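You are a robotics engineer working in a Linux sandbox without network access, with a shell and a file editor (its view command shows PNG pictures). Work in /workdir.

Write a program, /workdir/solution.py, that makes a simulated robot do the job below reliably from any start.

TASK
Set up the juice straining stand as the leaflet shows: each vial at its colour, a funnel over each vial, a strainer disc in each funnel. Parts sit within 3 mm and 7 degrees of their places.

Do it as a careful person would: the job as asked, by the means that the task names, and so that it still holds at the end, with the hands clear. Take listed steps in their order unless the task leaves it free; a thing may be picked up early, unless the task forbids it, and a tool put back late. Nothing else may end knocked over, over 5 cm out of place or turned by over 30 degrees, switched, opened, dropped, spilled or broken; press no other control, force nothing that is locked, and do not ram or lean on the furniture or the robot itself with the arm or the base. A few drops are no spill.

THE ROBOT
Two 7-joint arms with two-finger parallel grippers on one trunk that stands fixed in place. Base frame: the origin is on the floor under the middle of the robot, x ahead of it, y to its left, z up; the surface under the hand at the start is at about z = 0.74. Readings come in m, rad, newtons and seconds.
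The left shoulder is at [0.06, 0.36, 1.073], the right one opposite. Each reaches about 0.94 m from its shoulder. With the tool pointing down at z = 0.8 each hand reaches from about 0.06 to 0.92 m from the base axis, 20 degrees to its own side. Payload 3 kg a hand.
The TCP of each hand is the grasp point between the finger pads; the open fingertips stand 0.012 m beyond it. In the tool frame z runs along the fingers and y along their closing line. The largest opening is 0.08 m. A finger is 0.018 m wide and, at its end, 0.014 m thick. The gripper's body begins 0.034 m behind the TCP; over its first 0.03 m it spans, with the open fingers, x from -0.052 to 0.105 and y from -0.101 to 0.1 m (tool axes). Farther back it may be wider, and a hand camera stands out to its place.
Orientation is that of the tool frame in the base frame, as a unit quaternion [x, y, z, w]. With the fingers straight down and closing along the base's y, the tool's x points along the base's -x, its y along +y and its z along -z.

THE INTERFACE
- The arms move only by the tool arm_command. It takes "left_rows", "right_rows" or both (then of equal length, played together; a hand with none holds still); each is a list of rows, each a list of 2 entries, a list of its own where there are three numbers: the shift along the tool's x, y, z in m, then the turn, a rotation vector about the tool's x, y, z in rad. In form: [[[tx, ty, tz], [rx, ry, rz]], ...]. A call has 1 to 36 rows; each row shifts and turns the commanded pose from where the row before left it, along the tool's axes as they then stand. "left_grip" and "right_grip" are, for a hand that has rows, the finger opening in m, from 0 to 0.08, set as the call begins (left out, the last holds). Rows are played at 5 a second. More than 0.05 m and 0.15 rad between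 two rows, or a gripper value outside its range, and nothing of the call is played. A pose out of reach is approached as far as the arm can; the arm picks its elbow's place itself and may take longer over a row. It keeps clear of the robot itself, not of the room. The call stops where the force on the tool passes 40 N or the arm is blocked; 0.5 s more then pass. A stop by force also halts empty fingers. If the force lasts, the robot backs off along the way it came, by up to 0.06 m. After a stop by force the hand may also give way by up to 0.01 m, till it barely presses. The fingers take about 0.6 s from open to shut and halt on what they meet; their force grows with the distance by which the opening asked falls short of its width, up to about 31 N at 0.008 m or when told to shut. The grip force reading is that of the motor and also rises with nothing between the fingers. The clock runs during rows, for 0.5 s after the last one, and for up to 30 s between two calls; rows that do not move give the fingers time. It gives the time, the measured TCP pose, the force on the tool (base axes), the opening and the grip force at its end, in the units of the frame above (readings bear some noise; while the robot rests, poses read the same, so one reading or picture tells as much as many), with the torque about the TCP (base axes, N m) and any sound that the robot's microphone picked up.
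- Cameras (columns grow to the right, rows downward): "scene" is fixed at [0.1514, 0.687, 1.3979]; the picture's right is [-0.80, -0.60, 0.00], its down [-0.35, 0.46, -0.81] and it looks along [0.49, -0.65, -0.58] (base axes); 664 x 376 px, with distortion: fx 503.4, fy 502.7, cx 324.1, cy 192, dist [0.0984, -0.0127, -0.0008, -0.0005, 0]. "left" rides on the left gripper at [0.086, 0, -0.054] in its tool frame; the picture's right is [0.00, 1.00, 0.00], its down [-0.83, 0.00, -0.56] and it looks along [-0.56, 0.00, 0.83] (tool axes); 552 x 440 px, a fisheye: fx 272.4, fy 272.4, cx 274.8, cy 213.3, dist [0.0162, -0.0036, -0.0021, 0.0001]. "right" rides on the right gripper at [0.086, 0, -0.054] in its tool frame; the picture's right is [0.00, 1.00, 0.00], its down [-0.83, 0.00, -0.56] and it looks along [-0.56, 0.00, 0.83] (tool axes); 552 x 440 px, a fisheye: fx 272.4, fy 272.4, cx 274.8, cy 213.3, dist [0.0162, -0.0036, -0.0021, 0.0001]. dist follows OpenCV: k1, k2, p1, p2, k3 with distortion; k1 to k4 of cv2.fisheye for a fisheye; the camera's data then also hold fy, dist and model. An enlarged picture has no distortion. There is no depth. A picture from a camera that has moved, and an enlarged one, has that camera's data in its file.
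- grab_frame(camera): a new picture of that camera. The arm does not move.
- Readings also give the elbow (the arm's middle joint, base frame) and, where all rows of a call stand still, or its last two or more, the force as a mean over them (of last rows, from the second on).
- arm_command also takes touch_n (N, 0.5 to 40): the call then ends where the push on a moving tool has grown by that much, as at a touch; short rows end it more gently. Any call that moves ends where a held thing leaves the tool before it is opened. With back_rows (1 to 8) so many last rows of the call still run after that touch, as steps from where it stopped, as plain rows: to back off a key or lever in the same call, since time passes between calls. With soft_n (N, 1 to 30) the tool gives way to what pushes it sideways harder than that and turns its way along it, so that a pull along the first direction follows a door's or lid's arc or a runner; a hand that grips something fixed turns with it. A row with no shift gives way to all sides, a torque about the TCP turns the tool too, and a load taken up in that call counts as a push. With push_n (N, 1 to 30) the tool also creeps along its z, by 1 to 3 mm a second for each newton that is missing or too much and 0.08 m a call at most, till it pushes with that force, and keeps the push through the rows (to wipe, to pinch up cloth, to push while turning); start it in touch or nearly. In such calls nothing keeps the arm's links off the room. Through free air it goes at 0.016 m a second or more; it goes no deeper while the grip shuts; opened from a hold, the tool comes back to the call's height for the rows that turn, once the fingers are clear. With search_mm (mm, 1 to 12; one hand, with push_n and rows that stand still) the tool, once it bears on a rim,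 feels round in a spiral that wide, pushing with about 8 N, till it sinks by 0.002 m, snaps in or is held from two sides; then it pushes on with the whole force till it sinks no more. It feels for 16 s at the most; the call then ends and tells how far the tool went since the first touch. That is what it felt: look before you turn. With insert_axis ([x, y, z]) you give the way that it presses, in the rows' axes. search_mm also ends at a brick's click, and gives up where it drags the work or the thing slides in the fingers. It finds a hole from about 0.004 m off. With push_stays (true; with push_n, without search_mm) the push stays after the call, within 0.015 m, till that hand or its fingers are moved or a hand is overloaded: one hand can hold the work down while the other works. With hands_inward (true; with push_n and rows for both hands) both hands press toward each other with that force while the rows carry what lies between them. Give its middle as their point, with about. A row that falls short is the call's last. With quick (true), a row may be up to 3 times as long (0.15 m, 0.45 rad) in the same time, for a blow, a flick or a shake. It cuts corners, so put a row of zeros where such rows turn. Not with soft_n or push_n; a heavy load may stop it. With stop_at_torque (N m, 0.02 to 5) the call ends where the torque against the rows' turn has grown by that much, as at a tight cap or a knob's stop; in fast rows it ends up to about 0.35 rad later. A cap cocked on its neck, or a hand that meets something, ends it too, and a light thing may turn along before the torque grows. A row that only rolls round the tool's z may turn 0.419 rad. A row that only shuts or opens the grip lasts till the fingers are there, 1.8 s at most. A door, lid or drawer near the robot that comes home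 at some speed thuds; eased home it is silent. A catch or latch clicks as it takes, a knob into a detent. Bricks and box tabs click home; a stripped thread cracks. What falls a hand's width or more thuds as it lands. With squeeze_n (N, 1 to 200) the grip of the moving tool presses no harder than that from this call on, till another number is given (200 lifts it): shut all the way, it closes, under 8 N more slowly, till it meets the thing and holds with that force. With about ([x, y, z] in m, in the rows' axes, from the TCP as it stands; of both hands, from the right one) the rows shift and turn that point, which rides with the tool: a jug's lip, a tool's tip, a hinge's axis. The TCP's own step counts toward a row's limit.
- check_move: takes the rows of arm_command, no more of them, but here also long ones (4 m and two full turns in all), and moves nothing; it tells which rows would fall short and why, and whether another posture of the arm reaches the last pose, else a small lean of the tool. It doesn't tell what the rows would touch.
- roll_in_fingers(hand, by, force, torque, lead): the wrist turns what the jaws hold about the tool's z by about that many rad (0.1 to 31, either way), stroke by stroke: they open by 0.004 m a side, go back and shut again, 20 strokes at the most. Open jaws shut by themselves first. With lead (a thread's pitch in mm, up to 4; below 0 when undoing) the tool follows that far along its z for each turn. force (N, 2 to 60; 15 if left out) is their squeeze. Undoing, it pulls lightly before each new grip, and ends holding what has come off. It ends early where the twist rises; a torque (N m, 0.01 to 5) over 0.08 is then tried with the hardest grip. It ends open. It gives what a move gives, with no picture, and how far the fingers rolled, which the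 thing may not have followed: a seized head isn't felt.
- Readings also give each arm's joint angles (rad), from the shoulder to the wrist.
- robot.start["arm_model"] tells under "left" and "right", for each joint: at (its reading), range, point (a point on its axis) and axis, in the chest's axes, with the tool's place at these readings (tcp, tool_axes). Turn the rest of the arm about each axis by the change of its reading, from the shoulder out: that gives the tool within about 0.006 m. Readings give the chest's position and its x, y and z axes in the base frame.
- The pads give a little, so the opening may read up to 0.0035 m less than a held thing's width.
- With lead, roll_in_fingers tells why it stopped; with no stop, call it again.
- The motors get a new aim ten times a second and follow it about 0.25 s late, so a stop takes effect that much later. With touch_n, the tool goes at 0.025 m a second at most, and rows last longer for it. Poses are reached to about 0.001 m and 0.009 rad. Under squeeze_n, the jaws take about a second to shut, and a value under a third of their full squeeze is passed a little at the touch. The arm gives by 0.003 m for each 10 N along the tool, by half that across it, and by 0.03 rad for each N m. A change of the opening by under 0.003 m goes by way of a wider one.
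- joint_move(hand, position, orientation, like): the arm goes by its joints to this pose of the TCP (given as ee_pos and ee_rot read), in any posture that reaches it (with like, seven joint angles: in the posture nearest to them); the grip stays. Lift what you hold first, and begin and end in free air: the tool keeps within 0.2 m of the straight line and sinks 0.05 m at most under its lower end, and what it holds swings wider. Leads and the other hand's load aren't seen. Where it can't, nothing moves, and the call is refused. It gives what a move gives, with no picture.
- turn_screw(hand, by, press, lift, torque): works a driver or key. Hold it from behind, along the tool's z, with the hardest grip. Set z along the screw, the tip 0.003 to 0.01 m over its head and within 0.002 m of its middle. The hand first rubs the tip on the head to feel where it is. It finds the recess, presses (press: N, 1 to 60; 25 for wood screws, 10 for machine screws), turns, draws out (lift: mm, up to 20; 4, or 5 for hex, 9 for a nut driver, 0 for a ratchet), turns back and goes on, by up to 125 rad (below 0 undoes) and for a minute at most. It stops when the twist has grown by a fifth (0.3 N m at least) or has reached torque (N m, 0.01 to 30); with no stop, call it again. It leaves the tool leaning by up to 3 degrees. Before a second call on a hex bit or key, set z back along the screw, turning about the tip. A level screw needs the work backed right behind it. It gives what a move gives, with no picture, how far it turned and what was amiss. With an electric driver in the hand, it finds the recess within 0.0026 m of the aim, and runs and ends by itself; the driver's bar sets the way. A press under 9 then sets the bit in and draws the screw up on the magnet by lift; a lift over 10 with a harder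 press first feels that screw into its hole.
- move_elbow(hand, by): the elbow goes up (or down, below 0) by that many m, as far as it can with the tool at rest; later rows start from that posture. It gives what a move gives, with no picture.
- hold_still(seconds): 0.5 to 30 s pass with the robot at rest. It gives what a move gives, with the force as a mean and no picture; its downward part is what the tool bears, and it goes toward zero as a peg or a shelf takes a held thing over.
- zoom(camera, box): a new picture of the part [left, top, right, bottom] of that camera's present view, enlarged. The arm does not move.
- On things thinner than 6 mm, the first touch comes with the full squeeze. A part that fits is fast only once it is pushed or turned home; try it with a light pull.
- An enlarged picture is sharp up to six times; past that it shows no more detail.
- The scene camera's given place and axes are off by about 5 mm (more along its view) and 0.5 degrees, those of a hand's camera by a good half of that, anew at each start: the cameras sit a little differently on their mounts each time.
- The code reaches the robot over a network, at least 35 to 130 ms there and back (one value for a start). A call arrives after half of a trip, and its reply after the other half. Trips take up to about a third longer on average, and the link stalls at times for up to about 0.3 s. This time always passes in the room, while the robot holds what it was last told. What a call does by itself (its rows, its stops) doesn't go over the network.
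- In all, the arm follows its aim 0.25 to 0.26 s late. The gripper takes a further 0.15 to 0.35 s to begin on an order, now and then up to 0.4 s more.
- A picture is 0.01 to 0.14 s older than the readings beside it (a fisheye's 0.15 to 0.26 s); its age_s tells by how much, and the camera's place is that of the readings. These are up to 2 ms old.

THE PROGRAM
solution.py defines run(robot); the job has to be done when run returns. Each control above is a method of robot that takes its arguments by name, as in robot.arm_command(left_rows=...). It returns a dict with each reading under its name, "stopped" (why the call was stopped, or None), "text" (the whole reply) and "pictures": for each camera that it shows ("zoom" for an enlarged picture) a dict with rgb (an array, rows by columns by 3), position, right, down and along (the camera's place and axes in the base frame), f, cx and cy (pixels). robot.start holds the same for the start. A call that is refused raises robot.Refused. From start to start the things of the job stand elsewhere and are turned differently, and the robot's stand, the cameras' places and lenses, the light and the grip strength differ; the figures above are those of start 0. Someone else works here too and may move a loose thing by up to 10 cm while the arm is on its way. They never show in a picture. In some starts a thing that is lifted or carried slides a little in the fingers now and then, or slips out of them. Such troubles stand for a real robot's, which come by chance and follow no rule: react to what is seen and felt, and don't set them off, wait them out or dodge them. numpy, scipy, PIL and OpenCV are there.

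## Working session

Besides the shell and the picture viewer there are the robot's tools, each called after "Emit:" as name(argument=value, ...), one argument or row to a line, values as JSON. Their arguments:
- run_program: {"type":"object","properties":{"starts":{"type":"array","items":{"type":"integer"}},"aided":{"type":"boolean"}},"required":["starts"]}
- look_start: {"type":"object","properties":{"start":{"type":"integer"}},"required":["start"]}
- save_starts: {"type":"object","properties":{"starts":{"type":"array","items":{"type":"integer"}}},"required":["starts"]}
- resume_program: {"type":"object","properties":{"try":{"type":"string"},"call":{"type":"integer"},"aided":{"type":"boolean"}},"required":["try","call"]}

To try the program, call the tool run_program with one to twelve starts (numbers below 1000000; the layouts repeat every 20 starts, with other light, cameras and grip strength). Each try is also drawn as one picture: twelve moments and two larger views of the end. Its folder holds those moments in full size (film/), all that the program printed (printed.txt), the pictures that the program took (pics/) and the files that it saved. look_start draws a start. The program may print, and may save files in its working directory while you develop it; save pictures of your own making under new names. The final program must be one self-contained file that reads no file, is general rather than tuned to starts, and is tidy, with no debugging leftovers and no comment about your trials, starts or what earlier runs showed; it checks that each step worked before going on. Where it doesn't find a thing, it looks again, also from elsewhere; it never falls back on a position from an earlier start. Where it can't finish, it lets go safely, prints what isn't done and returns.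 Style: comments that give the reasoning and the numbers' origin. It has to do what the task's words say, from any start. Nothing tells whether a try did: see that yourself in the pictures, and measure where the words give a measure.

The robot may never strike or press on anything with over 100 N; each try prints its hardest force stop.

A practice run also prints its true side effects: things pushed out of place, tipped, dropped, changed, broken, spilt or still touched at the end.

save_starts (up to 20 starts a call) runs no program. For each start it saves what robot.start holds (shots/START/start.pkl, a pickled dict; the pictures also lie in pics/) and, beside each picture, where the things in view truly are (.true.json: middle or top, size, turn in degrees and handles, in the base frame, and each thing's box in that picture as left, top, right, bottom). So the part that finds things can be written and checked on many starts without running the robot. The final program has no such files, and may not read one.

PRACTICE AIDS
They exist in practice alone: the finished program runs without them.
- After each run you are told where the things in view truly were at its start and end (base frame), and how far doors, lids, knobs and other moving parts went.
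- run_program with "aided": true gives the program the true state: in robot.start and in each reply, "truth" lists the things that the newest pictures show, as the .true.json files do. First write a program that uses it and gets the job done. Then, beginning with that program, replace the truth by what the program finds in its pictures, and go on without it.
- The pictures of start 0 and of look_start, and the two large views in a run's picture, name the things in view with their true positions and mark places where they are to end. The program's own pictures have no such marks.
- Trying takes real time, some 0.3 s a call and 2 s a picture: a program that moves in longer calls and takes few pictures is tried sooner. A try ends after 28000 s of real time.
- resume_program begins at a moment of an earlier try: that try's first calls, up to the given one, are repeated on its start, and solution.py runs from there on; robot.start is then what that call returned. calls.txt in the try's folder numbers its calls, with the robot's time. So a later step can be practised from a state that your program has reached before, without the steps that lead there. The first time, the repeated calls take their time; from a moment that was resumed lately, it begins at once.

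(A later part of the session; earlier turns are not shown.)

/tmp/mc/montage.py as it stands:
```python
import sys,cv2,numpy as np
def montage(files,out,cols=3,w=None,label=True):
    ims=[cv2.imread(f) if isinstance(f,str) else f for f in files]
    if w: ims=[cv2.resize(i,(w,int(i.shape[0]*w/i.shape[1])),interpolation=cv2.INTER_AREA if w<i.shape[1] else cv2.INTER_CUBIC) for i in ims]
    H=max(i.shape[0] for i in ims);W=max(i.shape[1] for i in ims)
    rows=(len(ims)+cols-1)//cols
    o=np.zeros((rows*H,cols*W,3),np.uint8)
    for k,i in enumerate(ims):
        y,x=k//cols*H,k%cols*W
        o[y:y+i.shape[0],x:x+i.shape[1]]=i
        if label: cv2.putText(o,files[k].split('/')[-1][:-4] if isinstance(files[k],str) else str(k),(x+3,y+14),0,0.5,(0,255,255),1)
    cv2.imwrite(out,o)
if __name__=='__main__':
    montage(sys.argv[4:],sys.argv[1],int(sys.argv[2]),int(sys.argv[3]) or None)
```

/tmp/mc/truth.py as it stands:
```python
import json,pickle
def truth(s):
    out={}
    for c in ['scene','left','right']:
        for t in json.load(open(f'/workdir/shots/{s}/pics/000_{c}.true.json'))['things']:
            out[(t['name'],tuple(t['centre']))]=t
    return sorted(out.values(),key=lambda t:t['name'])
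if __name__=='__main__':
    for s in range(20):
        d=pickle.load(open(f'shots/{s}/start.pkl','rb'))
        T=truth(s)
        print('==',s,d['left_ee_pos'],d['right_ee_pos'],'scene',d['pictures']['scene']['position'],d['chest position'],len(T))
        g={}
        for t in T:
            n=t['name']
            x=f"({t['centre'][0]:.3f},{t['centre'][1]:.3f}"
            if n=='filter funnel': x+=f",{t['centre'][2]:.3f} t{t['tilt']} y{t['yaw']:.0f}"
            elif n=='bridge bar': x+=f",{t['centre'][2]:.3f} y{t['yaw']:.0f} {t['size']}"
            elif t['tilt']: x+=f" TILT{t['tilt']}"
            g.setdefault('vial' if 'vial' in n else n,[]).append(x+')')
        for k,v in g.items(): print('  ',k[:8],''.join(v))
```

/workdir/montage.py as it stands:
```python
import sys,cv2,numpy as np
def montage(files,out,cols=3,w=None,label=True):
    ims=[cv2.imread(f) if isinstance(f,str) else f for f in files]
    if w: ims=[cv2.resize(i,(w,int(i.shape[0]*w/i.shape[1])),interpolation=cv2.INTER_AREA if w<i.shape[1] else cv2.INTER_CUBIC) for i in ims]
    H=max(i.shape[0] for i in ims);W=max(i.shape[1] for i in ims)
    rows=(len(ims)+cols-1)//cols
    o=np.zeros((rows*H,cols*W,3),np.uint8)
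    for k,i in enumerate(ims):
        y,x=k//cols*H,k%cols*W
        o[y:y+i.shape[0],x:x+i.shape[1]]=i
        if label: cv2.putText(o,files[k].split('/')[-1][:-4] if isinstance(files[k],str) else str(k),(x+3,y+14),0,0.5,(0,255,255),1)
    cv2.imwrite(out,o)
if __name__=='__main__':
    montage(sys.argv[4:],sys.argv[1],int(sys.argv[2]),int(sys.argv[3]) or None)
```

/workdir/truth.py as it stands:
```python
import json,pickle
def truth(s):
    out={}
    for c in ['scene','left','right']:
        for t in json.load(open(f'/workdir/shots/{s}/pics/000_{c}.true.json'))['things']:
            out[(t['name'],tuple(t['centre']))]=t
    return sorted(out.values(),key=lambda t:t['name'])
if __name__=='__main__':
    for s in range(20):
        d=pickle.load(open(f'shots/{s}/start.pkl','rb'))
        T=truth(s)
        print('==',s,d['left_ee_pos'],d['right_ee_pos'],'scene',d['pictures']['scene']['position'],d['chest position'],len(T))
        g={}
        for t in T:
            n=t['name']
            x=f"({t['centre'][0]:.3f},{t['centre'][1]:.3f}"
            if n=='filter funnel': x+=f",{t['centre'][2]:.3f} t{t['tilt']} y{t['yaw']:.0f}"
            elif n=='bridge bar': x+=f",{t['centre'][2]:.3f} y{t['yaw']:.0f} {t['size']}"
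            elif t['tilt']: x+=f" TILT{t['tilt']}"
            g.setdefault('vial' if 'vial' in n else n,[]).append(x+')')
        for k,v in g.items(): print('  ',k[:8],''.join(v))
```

```bash
cd /workdir; cat src/c_motion.py; cat src/d_bench.py
```

```text
# ---------------------------------------------------------------------------------------------
# Arms

class Trouble(Exception):
    """A step did not go as planned. The job takes stock and tries again."""


STILL = [[0.0, 0.0, 0.0], [0.0, 0.0, 0.0]]
OPEN = 0.08


def glide(start, end, step=0.025, long_way=False):
    """Poses a row apart on the straight line to end, with the closing line kept level.

    The turn is a swing about the vertical, either way round, and a tilt in the tool's frame.
    """
    swing = np.angle(complex(*end[:2, 1]) / complex(*start[:2, 1]))
    if long_way:
        swing -= np.copysign(2 * np.pi, swing)
    tilt = Rotation.from_matrix(start[:3, :3].T @ turn(-swing * UP) @ end[:3, :3]).as_rotvec()
    shift = end[:3, 3] - start[:3, 3]
    count = int(max(np.linalg.norm(shift) / step, (abs(swing) + np.linalg.norm(tilt)) / 0.14)) + 1
    return [pose(turn(share * swing * UP) @ start[:3, :3] @ turn(share * tilt),
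                 start[:3, 3] + share * shift) for share in np.arange(1, count + 1) / count]


def withdrawn(tool, length):
    """The pose so far up, but square to the closing line, so that open fingers slide off a part."""
    return shifted(tool, length * unit(UP - tool[2, 1] * tool[:3, 1]))


def rows_along(start, path):
    steps = [np.linalg.inv(a) @ b for a, b in zip([start, *path], path)]
    return [[step[:3, 3].tolist(), Rotation.from_matrix(step[:3, :3]).as_rotvec().tolist()]
            for step in steps]


class Arm:
    """One arm with its hand and camera. Every move is counted from the pose that it last read."""

    LIMB_RADIUS = 0.075
    ELBOW_RADIUS = 0.135  # its housing stands out to the sides

    def __init__(self, robot, name):
        self.robot, self.name = robot, name
        self.side = 1 if name == 'left' else -1
        model, chest = robot.start['arm_model'][name], np.array(robot.start['chest position'])
        self.home, self.limits = np.array(model['at']), np.array(model['range']).T
        self.axes, self.points = unit(np.array(model['axis'])), model['point'] + chest
        self.home_tool = pose(np.transpose(model['tool_axes']), model['tcp'] + chest)
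        self.mount = Mount()
        self.read(robot.start)

    def rest(self, wall):
        """A pose high up and to its own side, so that the other arm can pass under it."""
        return pose(DOWNWARD, (0.50, max(0.42 * self.side, wall + 0.16), 1.20))

    def read(self, reply):
        self.tool = pose(Rotation.from_quat(reply[f'{self.name}_ee_rot']).as_matrix(),
                         reply[f'{self.name}_ee_pos'])
        self.joints = np.array(reply[f'{self.name}_joint angles'])
        self.width = reply[f'{self.name}_gripper_width']

    def is_at(self, target, shift, angle):
        return distance(self.tool, target) < shift and angle_between(self.tool, target) < angle

    def chain(self, joints):
        """The tool's pose, and each joint's point and axis, at these joint angles."""
        frame, points, axes = np.eye(4), [], []
        rotations = turn(self.axes * (joints - self.home)[:, None])
        for rotation, point, axis in zip(rotations, self.points, self.axes):
            frame = frame @ pose(rotation, point - rotation @ point)
            points.append(apply(frame, point))
            axes.append(frame[:3, :3] @ axis)
        return frame @ self.home_tool, np.array(points), np.array(axes)

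    def foresee(self, joints, path, margin=0.06):
        """The joint angles at the path's end and the limbs' middles, elbow first, along it.

        Like the robot, it moves the joints as little as it can. The result is None if that
        leads out of reach or brings a joint within the margin of its stop. A joint that is
        there already may stay.
        """
        low = np.minimum(self.limits[0] + margin, joints - 0.02)
        high = np.maximum(self.limits[1] - margin, joints + 0.02)
        limbs = []
        for target in path:
            for _ in range(8):
                tool, points, axes = self.chain(joints)
                twist = Rotation.from_matrix(target[:3, :3] @ tool[:3, :3].T).as_rotvec()
                error = np.r_[target[:3, 3] - tool[:3, 3], 0.2 * twist]
                if np.linalg.norm(error) < 5e-4:
                    break
                gain = np.vstack([np.cross(axes, tool[:3, 3] - points).T, 0.2 * axes.T])
                joints = joints + gain.T @ np.linalg.solve(gain @ gain.T + 1e-4 * np.eye(6), error)
            else:
                return None
            if np.any(joints < low) or np.any(joints > high):
                return None
            limbs.append([*np.linspace(points[3], points[4], 5), apply(tool, -0.21 * UP)])
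        return joints, np.array(limbs)

    def stretch(self, tool):
        """About how far the wrist would be from the shoulder. It is 0.207 m behind the TCP and
        0.088 m to the side, which it turns to the shoulder."""
        x, y, z = into(tool, self.points[0])
        return np.hypot(np.hypot(x, y) - 0.088, z + 0.207)

    def can_follow(self, path):
        """Asks the robot, which also knows its own body, about at most 36 poses of the path."""
        chosen = np.unique(np.linspace(0, len(path) - 1, 36).round().astype(int))
        rows = rows_along(self.tool, [path[i] for i in chosen])
        try:
            reply = self.robot.check_move(**{f'{self.name}_rows': rows})
        except self.robot.Refused:
            return False
        return 'short' not in reply['text']

    def command(self, rows, grip=None, **options):
        """Plays the rows and returns the reply of the last call, which may be a stopped one."""
        if grip is not None:
            options[f'{self.name}_grip'] = float(grip)
        for first in range(0, len(rows), 36):
            reply = self.robot.arm_command(**{f'{self.name}_rows': rows[first:first + 36]},
                                           **options)
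            self.read(reply)
            if reply['stopped']:
                break
        return reply

    def follow(self, path, grip=None):
        """Goes along the path through free air. Two still rows let the lagging arm catch up."""
        reply = self.command(rows_along(self.tool, path) + [STILL] * 2, grip)
        if reply['stopped'] or not self.is_at(path[-1], 0.012, 0.06):
            raise Trouble(f"the {self.name} hand did not arrive: {reply['stopped']}")

    def settle(self, target):
        """Friction leaves the tool about 1 mm off; a few more nudges bring it within 0.3 mm."""
        for _ in range(3):
            if self.is_at(target, 0.0003, 0.01):
                break
            self.follow(glide(self.tool, target))

    def feel(self, target, step, force):
        """Goes toward the target in rows of this length till the push grows by so many newtons."""
        return self.command(rows_along(self.tool, glide(self.tool, target, step)) + [STILL],
                            touch_n=force)

    def grip(self, opening):
        self.command([STILL], opening)

    def better_posture(self):
        """The usual joint angles for this pose if the elbow has wandered 3 cm from them, or None."""
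        for long_way in (False, True):
            foreseen = self.foresee(self.home, glide(self.home_tool, self.tool, 0.05, long_way))
            if foreseen and abs(foreseen[0][6] - self.joints[6]) < 2:  # wound the same way
                elbow, usual = (self.chain(joints)[1][3] for joints in (self.joints, foreseen[0]))
                return foreseen[0] if np.linalg.norm(elbow - usual) > 0.03 else None
        return None

    def take_posture(self, tool, joints):
        """Moves by the joints. False if the robot finds no way; then nothing has moved."""
        orientation = Rotation.from_matrix(tool[:3, :3]).as_quat()
        try:
            self.read(self.robot.joint_move(hand=self.name, position=tool[:3, 3].tolist(),
                                            orientation=orientation.tolist(), like=joints.tolist()))
        except self.robot.Refused:
            return False
        return True

    def look(self):
        picture = self.robot.grab_frame(camera=self.name)['pictures'][self.name]
        return View(picture, self.mount, self.width)


# ---------------------------------------------------------------------------------------------
# What is where

STEPS = (VIAL, PILLAR, BAR, FUNNEL, DISC)  # the leaflet's order
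NEEDED = {BAR: 1, VIAL: 5, DISC: 5, FUNNEL: 5, PILLAR: 2}  # searched for in this order
# An outline on its own thing matches by 0.5 to 0.9, on another thing mostly by under 0.4.
SURE = 0.58  # enough without a closer look
FOUND = 0.44
THERE = 0.36  # enough where the thing is expected, and in a single view


class Seat:
    """A place for a part: its frame, in that of the thing that bears it.

    depth: how far above this place the part first meets what bears it, if it is off centre.
    """

    def __init__(self, shape, bearer, position, depth, hue=None, rotation=np.eye(3)):
        self.shape, self.bearer, self.depth, self.hue = shape, bearer, depth, hue
        self.local = pose(rotation, position)
        self.cost = 0.0  # of a spare seat: that of the move onward

    @property
    def at(self):
        return self.bearer.at @ self.local

    def holds(self, part):
        """Within 3 mm and 5 degrees. A part in a hole cannot be that far off; one on its rim is."""
        return (part.axis @ self.at[:3, 2] > np.cos(np.radians(5))
                and distance(part.at, self.at) < 0.003)

    def straighten(self, part):
        """The pose in this seat that is the least turn from the part's present one."""
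        if self.shape is BAR:
            return min(spins(BAR, self.at), key=lambda at: angle_between(at, part.at))
        return pose(turn(turn_between(part.axis, self.at[:3, 2])) @ part.at[:3, :3], self.at[:3, 3])


def find_base(views, low, high):
    """The base, if the views show it within this box."""
    search = Search(views, [])
    guesses = search.plates(BASE, TABLE + BASE.thickness, low, high, np.arange(-44, 45, 2))
    return next((base for base, score in search.best(guesses, STANDING) if score > 0.42), None)


class Bench:
    """The things on the table as last seen."""

    def __init__(self):
        self.base = self.rack = self.leaflet = None
        self.origin = None  # where the base first stood, which tells where the table is
        self.parts = []
        self.label_hues = []
        self.at_first = None  # a Search of the first views, in which all parts are accounted for

    @property
    def things(self):
        return [thing for thing in (self.base, self.rack, self.leaflet) if thing] + self.parts

    @property
    def area(self):
        """The box of table top round the base in which loose parts can stand."""
        return self.origin[:2] + (-0.2, -0.58), self.origin[:2] + (0.38, 0.6)

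    @property
    def wall(self):
        """The y of the wall to the right. It stands some 0.05 m beyond the end of the table."""
        return self.area[0][1] - 0.055

    def without(self, thing):
        return [other for other in self.things if other is not thing]

    def of(self, shape):
        return [part for part in self.parts if part.shape is shape]

    def lacking(self):
        return [shape for shape, count in NEEDED.items() if len(self.of(shape)) < count]

    def complete(self):
        return bool(self.rack and self.leaflet and not self.lacking())

    def seats(self, shape):
        """The leaflet's places for this shape, from left to right, as far as their bearers stand."""
        if shape is VIAL:
            return [Seat(VIAL, self.base, (0, y, -HOLE_DEPTH), HOLE_DEPTH, hue)
                    for y, hue in zip(VIAL_HOLES, self.label_hues)]
        if shape is PILLAR:
            return [Seat(PILLAR, self.base, (0, y, -HOLE_DEPTH), HOLE_DEPTH) for y in PILLAR_HOLES]
        if shape is BAR:
            top = SHOULDER - HOLE_DEPTH + BAR.thickness
            return [Seat(BAR, self.base, (0, 0, top), PILLAR.height - SHOULDER)]
        if shape is FUNNEL:
            seats = [Seat(FUNNEL, bar, (0, y, -CUP), CUP)
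                     for bar in self.placed(BAR) for y in VIAL_HOLES]
        else:
            seats = [Seat(DISC, funnel, CUP_FLOOR * UP, FUNNEL.height - CUP_FLOOR)
                     for funnel in self.placed(FUNNEL)]
        return sorted(seats, key=lambda seat: -seat.at[1, 3])

    def rack_seats(self):
        return [Seat(FUNNEL, self.rack, hole - CUP * UP, CUP) for hole in RACK_HOLES if self.rack]

    def spare_seats(self, part, lying=False):
        """Free places where the part can wait, out of the stand's way; near and roomy ones first."""
        shape = part.shape
        if shape is FUNNEL and not lying:  # on the table it would stand on its thin stem
            return self.free(self.rack_seats())
        # From 0.125 m beside the row of holes, the hand's body (0.102 m) clears what stands in them.
        if shape is BAR:
            spots = product((-0.155, -0.14, -0.127, 0.127, 0.14), np.arange(-0.2, 0.21, 0.01), [0])
        else:
            spots = [(x, y, 0) for x in (-0.14, -0.07, 0, 0.07, 0.14)
                     for y in np.arange(-0.48, 0.5, 0.03) if abs(x) > 0.1 or abs(y) > 0.27]
        spots = np.array(list(spots))
        rotations = [turn(heading * np.pi / 6 * UP) @ turn([0, np.radians(lean), 0])
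                     for heading in range(12) for lean in shape.leans] if lying else [np.eye(3)]
        seats = [Seat(shape, self.base, position, 0, rotation=rotation)
                 for rotation in rotations
                 for position in spots - (rotation @ shape.middle) * [1, 1, 0]
                 - (BASE.thickness + (shape.cloud @ rotation[2]).min()) * UP]
        points = np.array([apply(seat.at, shape.cloud if shape is BAR else shape.corners)
                           for seat in seats])
        gaps = np.min([other.distance(points).min(1) for other in self.without(part)], 0)
        costs = [distance(seat.at, part.at) for seat in seats] - 4 * np.minimum(gaps, 0.05 + 0.05 * lying)
        varied, apart = [], 0.11 if lying else 0.045
        for seat in (seats[i] for i in np.argsort(costs) if gaps[i] > 0.008):
            if all(distance(seat.local, other.local) + 0.13 * angle_between(seat.local, other.local)
                   > apart for other in varied):
                varied.append(seat)
                if len(varied) == (48 if lying else 16):
                    break
        return varied

    def as_built_up_to(self, part, others=()):
        """A copy with the part, all parts of earlier steps in their places, and the other others."""
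        bench, earlier = copy(self), STEPS[:STEPS.index(part.shape)]
        bench.parts = [part] + [other for other in others if other.shape not in earlier]
        for shape in earlier:
            for seat in bench.seats(shape):
                bench.parts.append(Thing(shape, seat.at))
                bench.parts[-1].bearer = seat.bearer
        return bench

    def tasks(self, parts):
        """Pairs of one of these parts and a free place of the leaflet for it.

        Funnels and discs go in from left to right, so the right hand has room beside each.
        """
        return [(part, seat) for part in parts for seat in self.free(self.seats(part.shape))[
            :1 if part.shape in (FUNNEL, DISC) else None] if self.suits(part, seat)]

    def label_for(self, hue):
        return max(self.label_hues, key=lambda label: np.cos(label - hue))

    def suits(self, part, seat):
        """A vial belongs at the label that is nearest to it in hue; other parts are all alike."""
        return seat.hue is None or seat.hue == self.label_for(part.hue)

    def placed(self, shape):
        return [part for part in self.of(shape) if part.bearer]

    def loose(self, shape):
        return [part for part in self.of(shape) if not part.bearer]

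    def free(self, seats):
        return [seat for seat in seats
                if all(distance(part.at, seat.at) > 0.012 for part in self.of(seat.shape))]

    def note_seat(self, part):
        """Records whether the part is in a place of the leaflet that is right for it."""
        part.bearer = next((seat.bearer for seat in self.seats(part.shape)
                            if seat.holds(part) and self.suits(part, seat)), None)
        part.base_at = np.linalg.inv(part.at) @ self.base.at

    def shift(self, thing, at):
        """Records a new pose for the thing; what it bears goes with it."""
        change = at @ np.linalg.inv(thing.at)
        thing.at = at
        for part in self.parts:
            if part.bearer is thing:
                self.shift(part, change @ part.at)

    def forget(self, part):
        for other in [other for other in self.parts if other.bearer is part]:
            self.forget(other)
        if part in self.parts:
            self.parts.remove(part)

    def refit(self, thing, views, held=(), least=THERE):
        """Measures the thing anew. Returns whether it is there, or None if the views cannot tell."""
        others = self.without(thing) + list(held)
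        views, tried = best_views(thing, views, others), []
        rolls = isinstance(thing.shape, Round) and np.sin(thing.lean) > 0.7
        for aside in (0, 0.007, -0.007) if rolls else (0,):  # as far as the opened fingers let it
            trial = Thing(thing.shape, shifted(thing.at, aside * np.cross(thing.axis, UP)))
            fit(trial, SETTLED if thing.lean < 0.05 else RESTING, views, others)
            tried.append((*match(trial, views, others), trial))
        score, share, trial = max(tried, key=lambda entry: entry[0])
        if share < 0.15:
            return None
        if score > least:
            self.shift(thing, trial.at)
            return True
        return False if share > 0.4 else None

    def review(self, views, reach):
        """Checks the parts within reach of a camera. Forgets and returns those that are gone.

        A part in its place was measured better then, before others hid it, so it keeps its pose.
        """
        gone = []
        for part in self.parts:
            near = [view for view in views if np.linalg.norm(part.middle - view.eye) < reach
                    and view.visible_outline(part, self.things)[2] > 0.6]
            before = part.at
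            if near and self.refit(part, near) is False:
                gone.append(part)
            if part.bearer:
                self.shift(part, before)
        for part in gone:
            self.forget(part)
        return gone

    def read_labels(self, views):
        chosen = best_views(self.base, views)
        patch = plane_grid((LABEL_X - 0.006, -0.015), (LABEL_X + 0.007, 0.016), 0, 0.003)
        self.label_hues = [
            np.angle(tint(apply(self.base.at, patch.reshape(-1, 3) + (0, y, 0)), chosen, []))
            for y in VIAL_HOLES]

    def plausible(self, part, views):
        """Rules out a guess that is clutter seen from the first, or a vial of no lacking colour."""
        if self.at_first and self.at_first.rate(
                part, best_views(part, self.at_first.views, self.at_first.known)) > 0.3:
            return False
        if part.shape is not VIAL:
            return True
        colour = tint_of(part, views, self.things)
        hues = [hue for hue in self.label_hues
                if all(self.label_for(vial.hue) != hue for vial in self.of(VIAL))]
        # The palest vial has a saturation of 0.17, and each is within 15 degrees of its label.
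        return (abs(colour) > 0.1 and self.label_for(np.angle(colour)) in hues
                and np.cos(self.label_for(np.angle(colour)) - np.angle(colour)) > 0.8)

    def admit(self, part, views):
        """Takes in a part that has been found, if one is lacking and it is no known part."""
        if part.shape in self.lacking() and self.plausible(part, views) and all(
                np.linalg.norm(part.middle - other.middle) > 0.018 for other in self.parts):
            if part.shape is VIAL:
                part.hue = np.angle(tint_of(part, views, self.things))
            tell_ends(part, views, self.things)
            self.parts.append(part)
            self.note_seat(part)

    def find_fixtures(self, views):
        """Searches for the base, the rack and the leaflet, unless they are where they were."""
        low, high = self.area
        if self.refit(self.base, views) is False and (base := find_base(views, low, high)):
            self.shift(self.base, base.at)
        if not self.rack:  # it is screwed to the table
            search = Search(views, [self.base])
            guesses = search.plates(RACK, TABLE + RACK_TOP, low, high, np.arange(-40, 41, 4))
            self.rack = next((rack for rack, score in search.best(guesses, STANDING)
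                              if score > 0.32), None)  # funnels may hide all its holes
        if not self.leaflet or self.refit(self.leaflet, views) is False:
            search, middle = Search(views, [self.base]), self.base.middle[:2]
            guesses = search.leaflets(middle + (0.05, -0.3), middle + (0.36, 0.3))
            self.leaflet = next((leaflet for leaflet, score in search.best(guesses, STANDING)
                                 if score > FOUND), self.leaflet)

    def find_upright(self, views):
        """Takes in the lacking parts that plainly stand in a seat or on the table."""
        for shape in self.lacking():
            for seat in self.free(self.seats(shape) + (self.rack_seats() if shape is FUNNEL else [])):
                part = Thing(shape, seat.at)
                if self.refit(part, views, least=FOUND):
                    self.admit(part, views)
            if shape in self.lacking():
                search = Search(views, self.things)
                guesses = self.guesses(search, shape, 4 * NEEDED[shape] + 4, True, leans=(0,))
                for part, score in search.best(guesses, STANDING, NEEDED[shape]):
                    if score > SURE:
                        self.admit(part, views)

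    def guesses(self, search, shape, count, on_table, box=None, leans=None):
        """Guesses for a part on the table, or else on or against a thing."""
        low, high = box or self.area
        # A funnel may also lie upside down, or at any lean with its stem under something.
        leans = on_table and (leans or (0, *shape.leans, *(30, 45, 74, 180) * (shape is FUNNEL)))
        if shape is BAR:
            return [guess for rise in ([0] if leans else np.arange(0.012, 0.11, 0.012))
                    for guess in search.plates(BAR, TABLE + BAR.thickness + rise, low, high,
                                               np.arange(-90, 90, 2))]
        layers = TABLE + Search.CUBE * np.arange(0.5, 1 if leans else 6)
        centres = np.vstack([plane_grid(low, high, z, Search.CUBE).reshape(-1, 3) for z in layers])
        if self.leaflet:
            _, along, out = into(self.leaflet.at, centres).T
            centres = centres[(out > 0) | (np.abs(along) > 0.2)]  # nothing gets behind it
        if leans:
            return search.rounds(shape, search.busy(centres)[:250], count, leans)
        gaps = np.min([thing.distance(centres) for thing in self.without(self.leaflet)], 0)
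        return search.rounds(shape, search.busy(centres[gaps < 0.04])[:100], count)

    def suspects(self, views, on_table):
        """Where the lacking parts might be, with how well they match there."""
        search = Search(views, self.things)
        guesses = ([guess for guess in self.guesses(search, shape, 30, on_table)
                    if self.plausible(guess, views)] for shape in self.lacking())
        return [suspect for some in guesses for suspect in search.best(some, LOOSE, 4)]

    def identify(self, guess, views):
        """The lacking part that best explains close views of the guess's spot, and its match."""
        search, found = Search(views, self.things), [(guess, 0.0)]
        box = guess.middle[:2] - 0.03, guess.middle[:2] + 0.035
        for shape in self.lacking():
            guesses = (self.guesses(search, shape, 10, True, box)
                       + self.guesses(search, shape, 10, False, box))
            found += search.best(guesses + [copy(guess)] * (guess.shape is shape), LOOSE)
        return max(found, key=lambda pair: pair[1])
```

```bash
cd /workdir; ls runs/017_start110 runs/017_start110/film; grep -n "42[0-9]\.\|41[0-9]\." runs/017_start110/calls.txt | head -20; cat devlib.py | head -80
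```

```text
runs/017_start110:
calls.txt
dbg.txt
film
film.png
log.pkl
pics
printed.txt
solution.py

runs/017_start110/film:
00_0s.png
01_72s.png
02_150s.png
03_210s.png
04_334s.png
05_566s.png
06_952s.png
07_1244s.png
08_1550s.png
09_1858s.png
10_2296s.png
11_2812s.png
212:212 410.6 s check_move
213:213 416.2 s arm_command
214:214 416.4 s grab_frame
215:215 417.9 s arm_command
216:216 420.4 s arm_command
217:217 422.1 s arm_command
218:218 424.8 s arm_command
219:219 426.4 s hold_still
220:220 427.7 s arm_command
221:221 429.6 s arm_command
222:222 429.7 s check_move
import pickle,glob,time,sys,os
from solution import *
from truth import truth
from montage import montage
np.set_printoptions(precision=3,suppress=True,linewidth=200)
def survey_log(s):
    f=sorted(glob.glob(f'/workdir/runs/*_start{s}/log.pkl'),key=lambda f:(os.path.getsize(f)>2e7,f))[0]
    log=pickle.load(open(f,'rb')); m={'left':Mount(),'right':Mount()}
    return [View(p,m[h],0.08) for h,p in log],m
def draw(v,things,k=2):
    im=cv2.resize(np.clip(v.rgb[...,::-1]*(150/np.percentile(v.rgb,80)),0,255).astype(np.uint8),None,fx=k,fy=k,interpolation=cv2.INTER_CUBIC)
    for t in things:
        p,_,_=v.visible_outline(t,things)
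        c={'vial':(0,255,0),'pillar':(255,255,0),'funnel':(0,0,255),'disc':(255,0,255)}.get(t.shape.name,(0,255,255))
        for x,y in (v.project(p)+.5)*k-.5: cv2.circle(im,(int(round(x)),int(round(y))),0 if k<3 else 1,c,-1)
    return im
NAME={'pillar':'pillar','bridge bar':'bar','filter funnel':'funnel','strainer disc':'disc'}
def true_things(s):
    return [(NAME.get(t['name'],'vial'),np.array(t['centre']),t) for t in truth(s%20)]
SH={x.name:x for x in (BASE,RACK,LEAFLET,BAR,VIAL,PILLAR,FUNNEL,DISC)}
def load_bench(s):
    L,hues,m=pickle.load(open(f'/workdir/benches/bench{s%20}.pkl','rb')); B=Bench(); B.label_hues=hues
    for n,at,hue in L:
        t=Thing(SH[n],at); t.hue=hue
        if n in('base','rack','leaflet'): setattr(B,n,t)
        else: B.parts.append(t)
    B.origin=B.base.middle
    return B,m
def crop(v,things,P,half=.05,size=240):
    c=v.project(np.array(P,float)); h=int(v.focus*half/np.linalg.norm(P-v.eye)); k=max(1,round(size/2/h))
    im=draw(v,things,k); im=cv2.copyMakeBorder(im,h*k,h*k,h*k,h*k,0); x,y=(np.clip(c,0,[551,439])*k).astype(int)
    return cv2.resize(im[y:y+2*h*k,x:x+2*h*k],(size,size),interpolation=cv2.INTER_AREA)
def run_log(d):
    """views of a full run (new format), with the entries"""
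    log=pickle.load(open(f'/workdir/runs/{d}/log.pkl','rb')); V=[]
    for i,e in enumerate(log):
        m=Mount(); m.error=e['mount']
        v=View(e['pic'],m,e['opening']); v.n=i; v.e=e; V.append(v)
    return V
def things_of(e):
    T=[]
    for n,at,hue,placed in e['things']:
        t=Thing(SH[n],at); t.hue=hue; t.placed=placed; T.append(t)
    return T
def raw_log(d): return pickle.load(open(f'/workdir/runs/{d}/log.pkl','rb'))
def bench_of(e):
    B=Bench(); B.label_hues=e['hues']
    for t in things_of(e):
        if t.shape.name in('base','rack','leaflet'): setattr(B,t.shape.name,t)
        else: B.parts.append(t)
    B.origin=B.base.middle
    for sh in STEPS:
        for p in B.of(sh):
            if p.placed: B.note_seat(p)
    return B
def arms_of(e,s):
    class R: start=pickle.load(open(f'/workdir/shots/{s%20}/start.pkl','rb'))
    A=[]
    for n,T,q in e['arms']:
        a=Arm(R,n); a.tool,a.joints=T,q; A.append(a)
    return A
def yt(T): return f'{np.degrees(np.arctan2(-T[0,1],T[1,1])):.0f}/{np.degrees(np.arctan2(T[2,0],-T[2,2])):.0f}'
def th(t): return f'{t.shape.name} {t.middle.round(3)} lean {np.degrees(t.lean):.0f} hd {np.degrees(np.arctan2(t.axis[1],t.axis[0])):.0f}'
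def view_of(e):
    m=Mount(); m.error=e['mount']; return View(e['pic'],m,e['opening'])
def topdown(B,extra=(),k=1500,c=None,half=.3):
    c=B.base.middle if c is None else c; n=int(2*half*k); im=np.full((n,n,3),255,np.uint8)
    for t in list(B.things)+list(extra):
        P=t.cloud if hasattr(t,'cloud') else t; col={'vial':(0,160,0),'pillar':(160,160,0),'funnel':(0,0,255),'disc':(255,0,255)}.get(t.shape.name if hasattr(t,'cloud') else '',(120,120,120) if hasattr(t,'cloud') else (255,0,0))
        for x,y,z in P: cv2.circle(im,(int((half-(y-c[1]))*k),int((half-(x-c[0]))*k)),1,col,-1)
    return im
```

View /workdir/runs/017_start110/film.png

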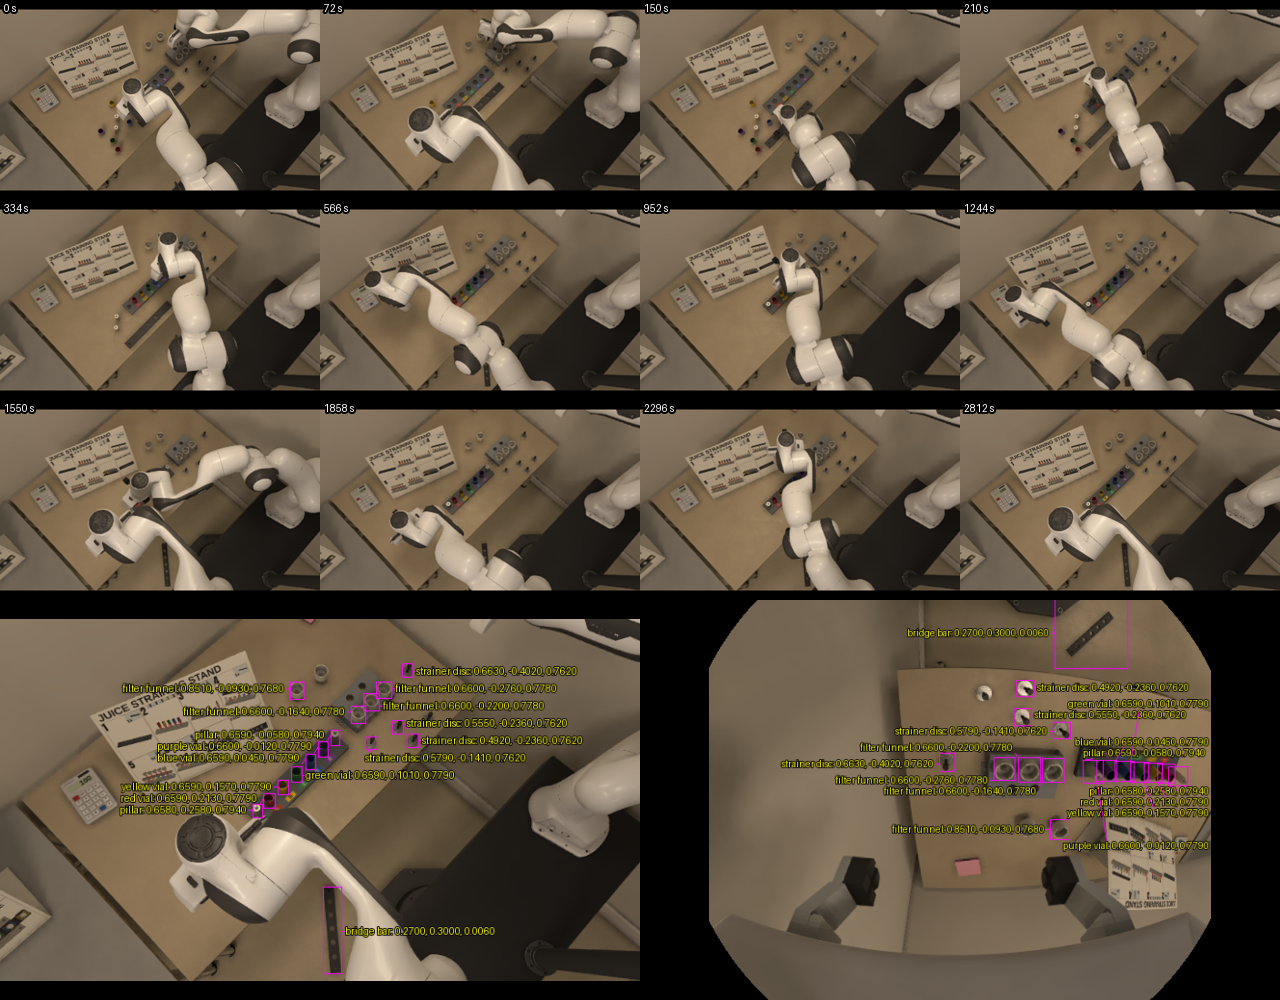

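```bash
cd /workdir; cat src/dev_on.py; cat runs/017_start110/printed.txt | head -20; ls runs/017_start110/pics | head -70 | tail -20; sed -n 1,60p src/a_shapes.py
```

```text
import pickle as _pk, time as _time, sys as _sys, builtins as _bi
np.set_printoptions(precision=4, suppress=True, linewidth=220)
_LOG = []; _T = [0]; _JOB = []; _M = [None]; _F = open('dbg.txt', 'w'); _T0 = _time.time()
def P(*x, loud=False):
    _bi.print(f'{_T[0]:6.1f}', *x, file=_F, flush=True)
    if loud: _bi.print(f'{_T[0]:.0f}', *x, flush=True)
def print(*x): P(*[str(a)[:150] for a in x], loud=True); _save()
def _yt(T): return f'{np.degrees(np.arctan2(-T[0,1],T[1,1])):.0f}/{np.degrees(np.arctan2(T[2,0],-T[2,2])):.0f}'
def _mm(v): return '(' + ' '.join(f'{x*1e3:.1f}' for x in v) + ')'
def _th(t): return f'{t.shape.name} {t.middle.round(3)} lean {np.degrees(t.lean):.0f} hd {np.degrees(np.arctan2(t.axis[1],t.axis[0])):.0f}'
def _save(): _pk.dump([dict(e, mount=e['mount'].error) for e in _LOG], open('log.pkl', 'wb'))
def _wrap(cls, name):
    def deco(f):
        old = getattr(cls, name); setattr(cls, name, lambda *a, **k: f(old, *a, **k)); return f
    return deco
@_wrap(Arm, 'read')
def _(old, self, reply): old(self, reply); _T[0] = reply['time_s']; self.reply = reply
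@_wrap(Job, '__init__')
def _(old, self, robot): old(self, robot); _JOB.append(self)
@_wrap(View, '__init__')
def _(old, self, picture, mount, opening):
    old(self, picture, mount, opening); self.n = len(_LOG); j = _JOB[0]
    _LOG.append(dict(pic=dict(picture), opening=opening, mount=mount, t=_T[0], hues=list(j.bench.label_hues), arm=j.arm and j.arm.name,
        arms=[(a.name, a.tool.copy(), a.joints.copy()) for a in j.arms],
        things=[(t.shape.name, t.at.copy(), t.hue, t.bearer is not None) for t in j.bench.things], held=[(j.hold.part.shape.name, j.hold.local.copy())] if j.hold else []))
_match = match
def match(*a, **k): _M[0] = _match(*a, **k); return _M[0]
@_wrap(Bench, 'refit')
def _(old, self, thing, views, *a, **k):
    m = thing.middle; r = old(self, thing, views, *a, **k)
    if thing in self.things and (r is False or _M[0][0] < .5 and r or np.linalg.norm(thing.middle - m) > .002):
        P('refit', _th(thing), _mm(thing.middle - m), f'sc {_M[0][0]:.2f} sh {_M[0][1]:.2f}', r, [v.n for v in views][-6:], 'placed' if thing.bearer else '')
    return r
@_wrap(Bench, 'admit')
def _(old, self, part, views):
    old(self, part, views); P('admit', _th(part), part in self.parts, '' if part.hue is None else f'hue {np.degrees(part.hue):.0f}', 'placed' if part.bearer else '')
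@_wrap(Bench, 'suspects')
def _(old, self, views, *a):
    t = _time.time(); r = old(self, views, *a)
    if self.lacking(): P('suspects', a, f'{_time.time()-t:.0f}s views', [v.n for v in views], *[f'\n         {_th(g)} {s:.2f}' for g, s in r])
    return r
@_wrap(Bench, 'identify')
def _(old, self, guess, views):
    t = _time.time(); r = old(self, guess, views); P('identify', _th(guess), '->', _th(r[0]), f'{r[1]:.2f}', [v.n for v in views], f'{_time.time()-t:.0f}s', loud=True); return r
@_wrap(Job, 'find_parts')
def _(old, self, views):
    old(self, views); b = self.bench
    P('found; lack', [s.name for s in b.lacking()], 'base', b.base.middle, 'rack', bool(b.rack), 'leaflet', bool(b.leaflet), f'real {_time.time()-_T0:.0f}'); _save()
@_wrap(Job, 'choose')
def _(old, self, tasks):
    t = _time.time(); plan = old(self, tasks)
    if plan: P('plan', _th(plan.hold.part), plan.arm.name, f'gap {plan.gap*1e3:.0f} {_yt(plan.pick)}>{_yt(plan.path[-1])} to', plan.seat.at[:3, 3].round(3), 'draw', _mm(plan.draw), f'{_time.time()-t:.0f}s')
    else: P('no plan for', [_th(p) for p in {p for p, _ in tasks}], f'{_time.time()-t:.0f}s')
    return plan
@_wrap(Arm, 'can_follow')
def _(old, self, path):
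    r = old(self, path)
    if not r: P('  refused', self.name, path[-1][:3, 3].round(3), _yt(path[-1]))
    return r
@_wrap(Arm, 'feel')
def _(old, self, target, step, force):
    r = old(self, target, step, force)
    P('  feel', force, _mm(self.tool[:3, 3] - target[:3, 3]), f'{angle_between(self.tool,target)*1e3:.0f}mr F', r[self.name + '_wrist_force'], 'w', self.width, (r['stopped'] or '').split(': ')[-1][:44]); return r
@_wrap(Arm, 'command')
def _(old, self, rows, grip=None, **k):
    r = old(self, rows, grip, **k)
    if 'search_mm' in k: P('  spiral', (r['stopped'] or '')[:200], loud=False)
    elif r['stopped'] and 'touch_n' not in k: P('  STOP', self.name, self.tool[:3, 3].round(3), r['stopped'][:200], self.joints, r[self.name + '_elbow'], 'F', r[self.name + '_wrist_force'])
    if 'sound' in r and r['sound']: P('  sound', r['sound'])
    return r
@_wrap(Job, 'measure_held')
def _(old, self, view):
    local = self.hold.local; old(self, view); d = np.linalg.inv(self.hold.local) @ local
    P('  held', f'view {view.n} sc {_match(self.hold.part,[view])[0]:.2f} slip', _mm(d[:3, 3]), np.degrees(Rotation.from_matrix(d[:3, :3]).as_rotvec()).round(1), 'w', self.arm.width)
@_wrap(Job, 'place')
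def _(old, self, seat):
    part = self.hold.part; old(self, seat); P('placed', part.shape.name, _mm(part.at[:3, 3] - seat.at[:3, 3]), 'view', len(_LOG) - 1)
@_wrap(Job, 'centre')
def _(old, self, seat):
    t = self.arm.tool; old(self, seat); b = self.bench; part = self.hold.part
    P('  centre', f'sc {_M[0][0]:.2f} sh {_M[0][1]:.2f} part-seat', _mm((part.at - seat.at)[:3, 3]), 'in base', _mm(into(b.base.at, part.at[:3, 3])), 'moved', _mm((self.arm.tool - t)[:3, 3]), 'base', b.base.middle)
@_wrap(Job, 'inspect')
def _(old, self):
    old(self); b = self.bench; o = []
    P('inspect', len(_LOG) - 1, *[p.shape.name[0] + _mm(into(b.base.at, p.at[:3, 3])[:2]) for p in b.placed(BAR) + b.placed(FUNNEL)])
@_wrap(Job, 'push')
def _(old, self, part):
    P('push?', _th(part)); t = _time.time(); r = old(self, part); P('push', _th(part), r, loud=True); return r
@_wrap(Job, 'reach')
def _(old, self, arm, part, approach, opening, planned):
    if opening == 0: P('  push start', arm.name, planned[:3, 3].round(3), _yt(planned))
    return old(self, arm, part, approach, opening, planned)
@_wrap(Job, 'set_aside')
def _(old, self, part):
    P('aside?', _th(part)); s = _th(part); r = old(self, part); P('aside', s, '->', _th(part), r, loud=True); return r
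_tell = tell_ends
def tell_ends(part, views, others):
    a = part.axis; _tell(part, views, others)
    if a @ part.axis < 0: P('flipped', _th(part), loud=True)
_run = run
def run(robot):
    try: _run(robot)
    finally: P('end', f'real {_time.time()-_T0:.0f}', loud=True); _save()
94 identify vial [0.576 0.456 0.773] lean 2 hd -104 -> vial [0.576 0.456 0.771] lean 1 hd 147 0.68 [12, 13, 14] 22s
119 identify vial [0.661 0.468 0.772] lean 1 hd 60 -> vial [0.661 0.467 0.772] lean 1 hd 42 0.67 [15, 16, 17] 20s
160 aside bar [0.54  0.113 0.752] lean 0 hd -101 -> bar [0.507 0.248 0.752] lean 0 hd -47 True
425 Taking stock: the left hand did not arrive: stopped in row 10 (left hand): the held thing left the tool; the commanded pose is now the measured one.
606 Taking stock: a bar is not to be found.
819 Taking stock: a bar is not to be found.
923 identify bar [0.666 0.651 0.767] lean 28 hd 90 -> bar [0.666 0.651 0.767] lean 28 hd 90 0.00 [87, 88, 89] 12s
1004 identify bar [1.008 0.562 0.835] lean 27 hd 2 -> bar [1.008 0.562 0.835] lean 27 hd 2 0.00 [94, 95] 7s
1080 Taking stock: a bar is not to be found.
1291 Taking stock: a bar is not to be found.
1504 Taking stock: a bar is not to be found.
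1716 Taking stock: a bar is not to be found.
1928 Taking stock: a bar is not to be found.
2140 Taking stock: a bar is not to be found.
2352 Taking stock: a bar is not to be found.
2563 Taking stock: a bar is not to be found.
2776 Stopped: a bar is not to be found.
2812 Not done: 1 x bar.
2812 Not done: 5 x funnel.
2812 Not done: 5 x disc.
101_left.json
101_left.png
104_left.json
104_left.png
110_left.json
110_left.png
117_left.json
117_left.png
124_left.json
124_left.png
127_left.json
127_left.png
133_left.json
133_left.png
140_left.json
140_left.png
147_left.json
147_left.png
150_left.json
150_left.png
"""Sets up the juice straining stand in the leaflet's order: vials, pillars, bar, funnels, discs.

The hand cameras find every thing by fitting its known outline to the edges in their pictures.
Each part is then looked at from close by, picked up, measured again in the fingers, lowered
into its seat by touch and checked there. Lengths are in m, angles in rad unless said otherwise.
"""
from copy import copy
from functools import lru_cache
from itertools import islice, product

import cv2
import numpy as np
from scipy.linalg import block_diag
from scipy.ndimage import gaussian_filter
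from scipy.spatial.transform import Rotation

UP = np.array([0.0, 0.0, 1.0])
DOWNWARD = np.diag([-1.0, 1.0, -1.0])  # the tool with its fingers straight down
TABLE = 0.74


def turn(vector):
    return Rotation.from_rotvec(vector).as_matrix()


def turn_between(a, b):
    """The rotation vector of the shortest turn that takes direction a to direction b."""
    cross = np.cross(a, b)
    sine = np.linalg.norm(cross)
    if sine < 1e-9:
        return np.zeros(3) if a @ b > 0 else np.pi * unit(np.cross(a, [0.6, 0.8, 0.0]))
    return cross / sine * np.arctan2(sine, a @ b)


def unit(v):
    return v / np.maximum(np.linalg.norm(v, axis=-1, keepdims=True), 1e-12)


def pose(rotation=np.eye(3), position=(0, 0, 0)):
    matrix = np.eye(4)
    matrix[:3, :3], matrix[:3, 3] = rotation, position
    return matrix


def shifted(matrix, offset):
    return pose(matrix[:3, :3], matrix[:3, 3] + offset)


def apply(matrix, points):
    return points @ matrix[:3, :3].T + matrix[:3, 3]


def into(matrix, points):
    return (points - matrix[:3, 3]) @ matrix[:3, :3]


def distance(a, b):
    return np.linalg.norm(a[:3, 3] - b[:3, 3])
```

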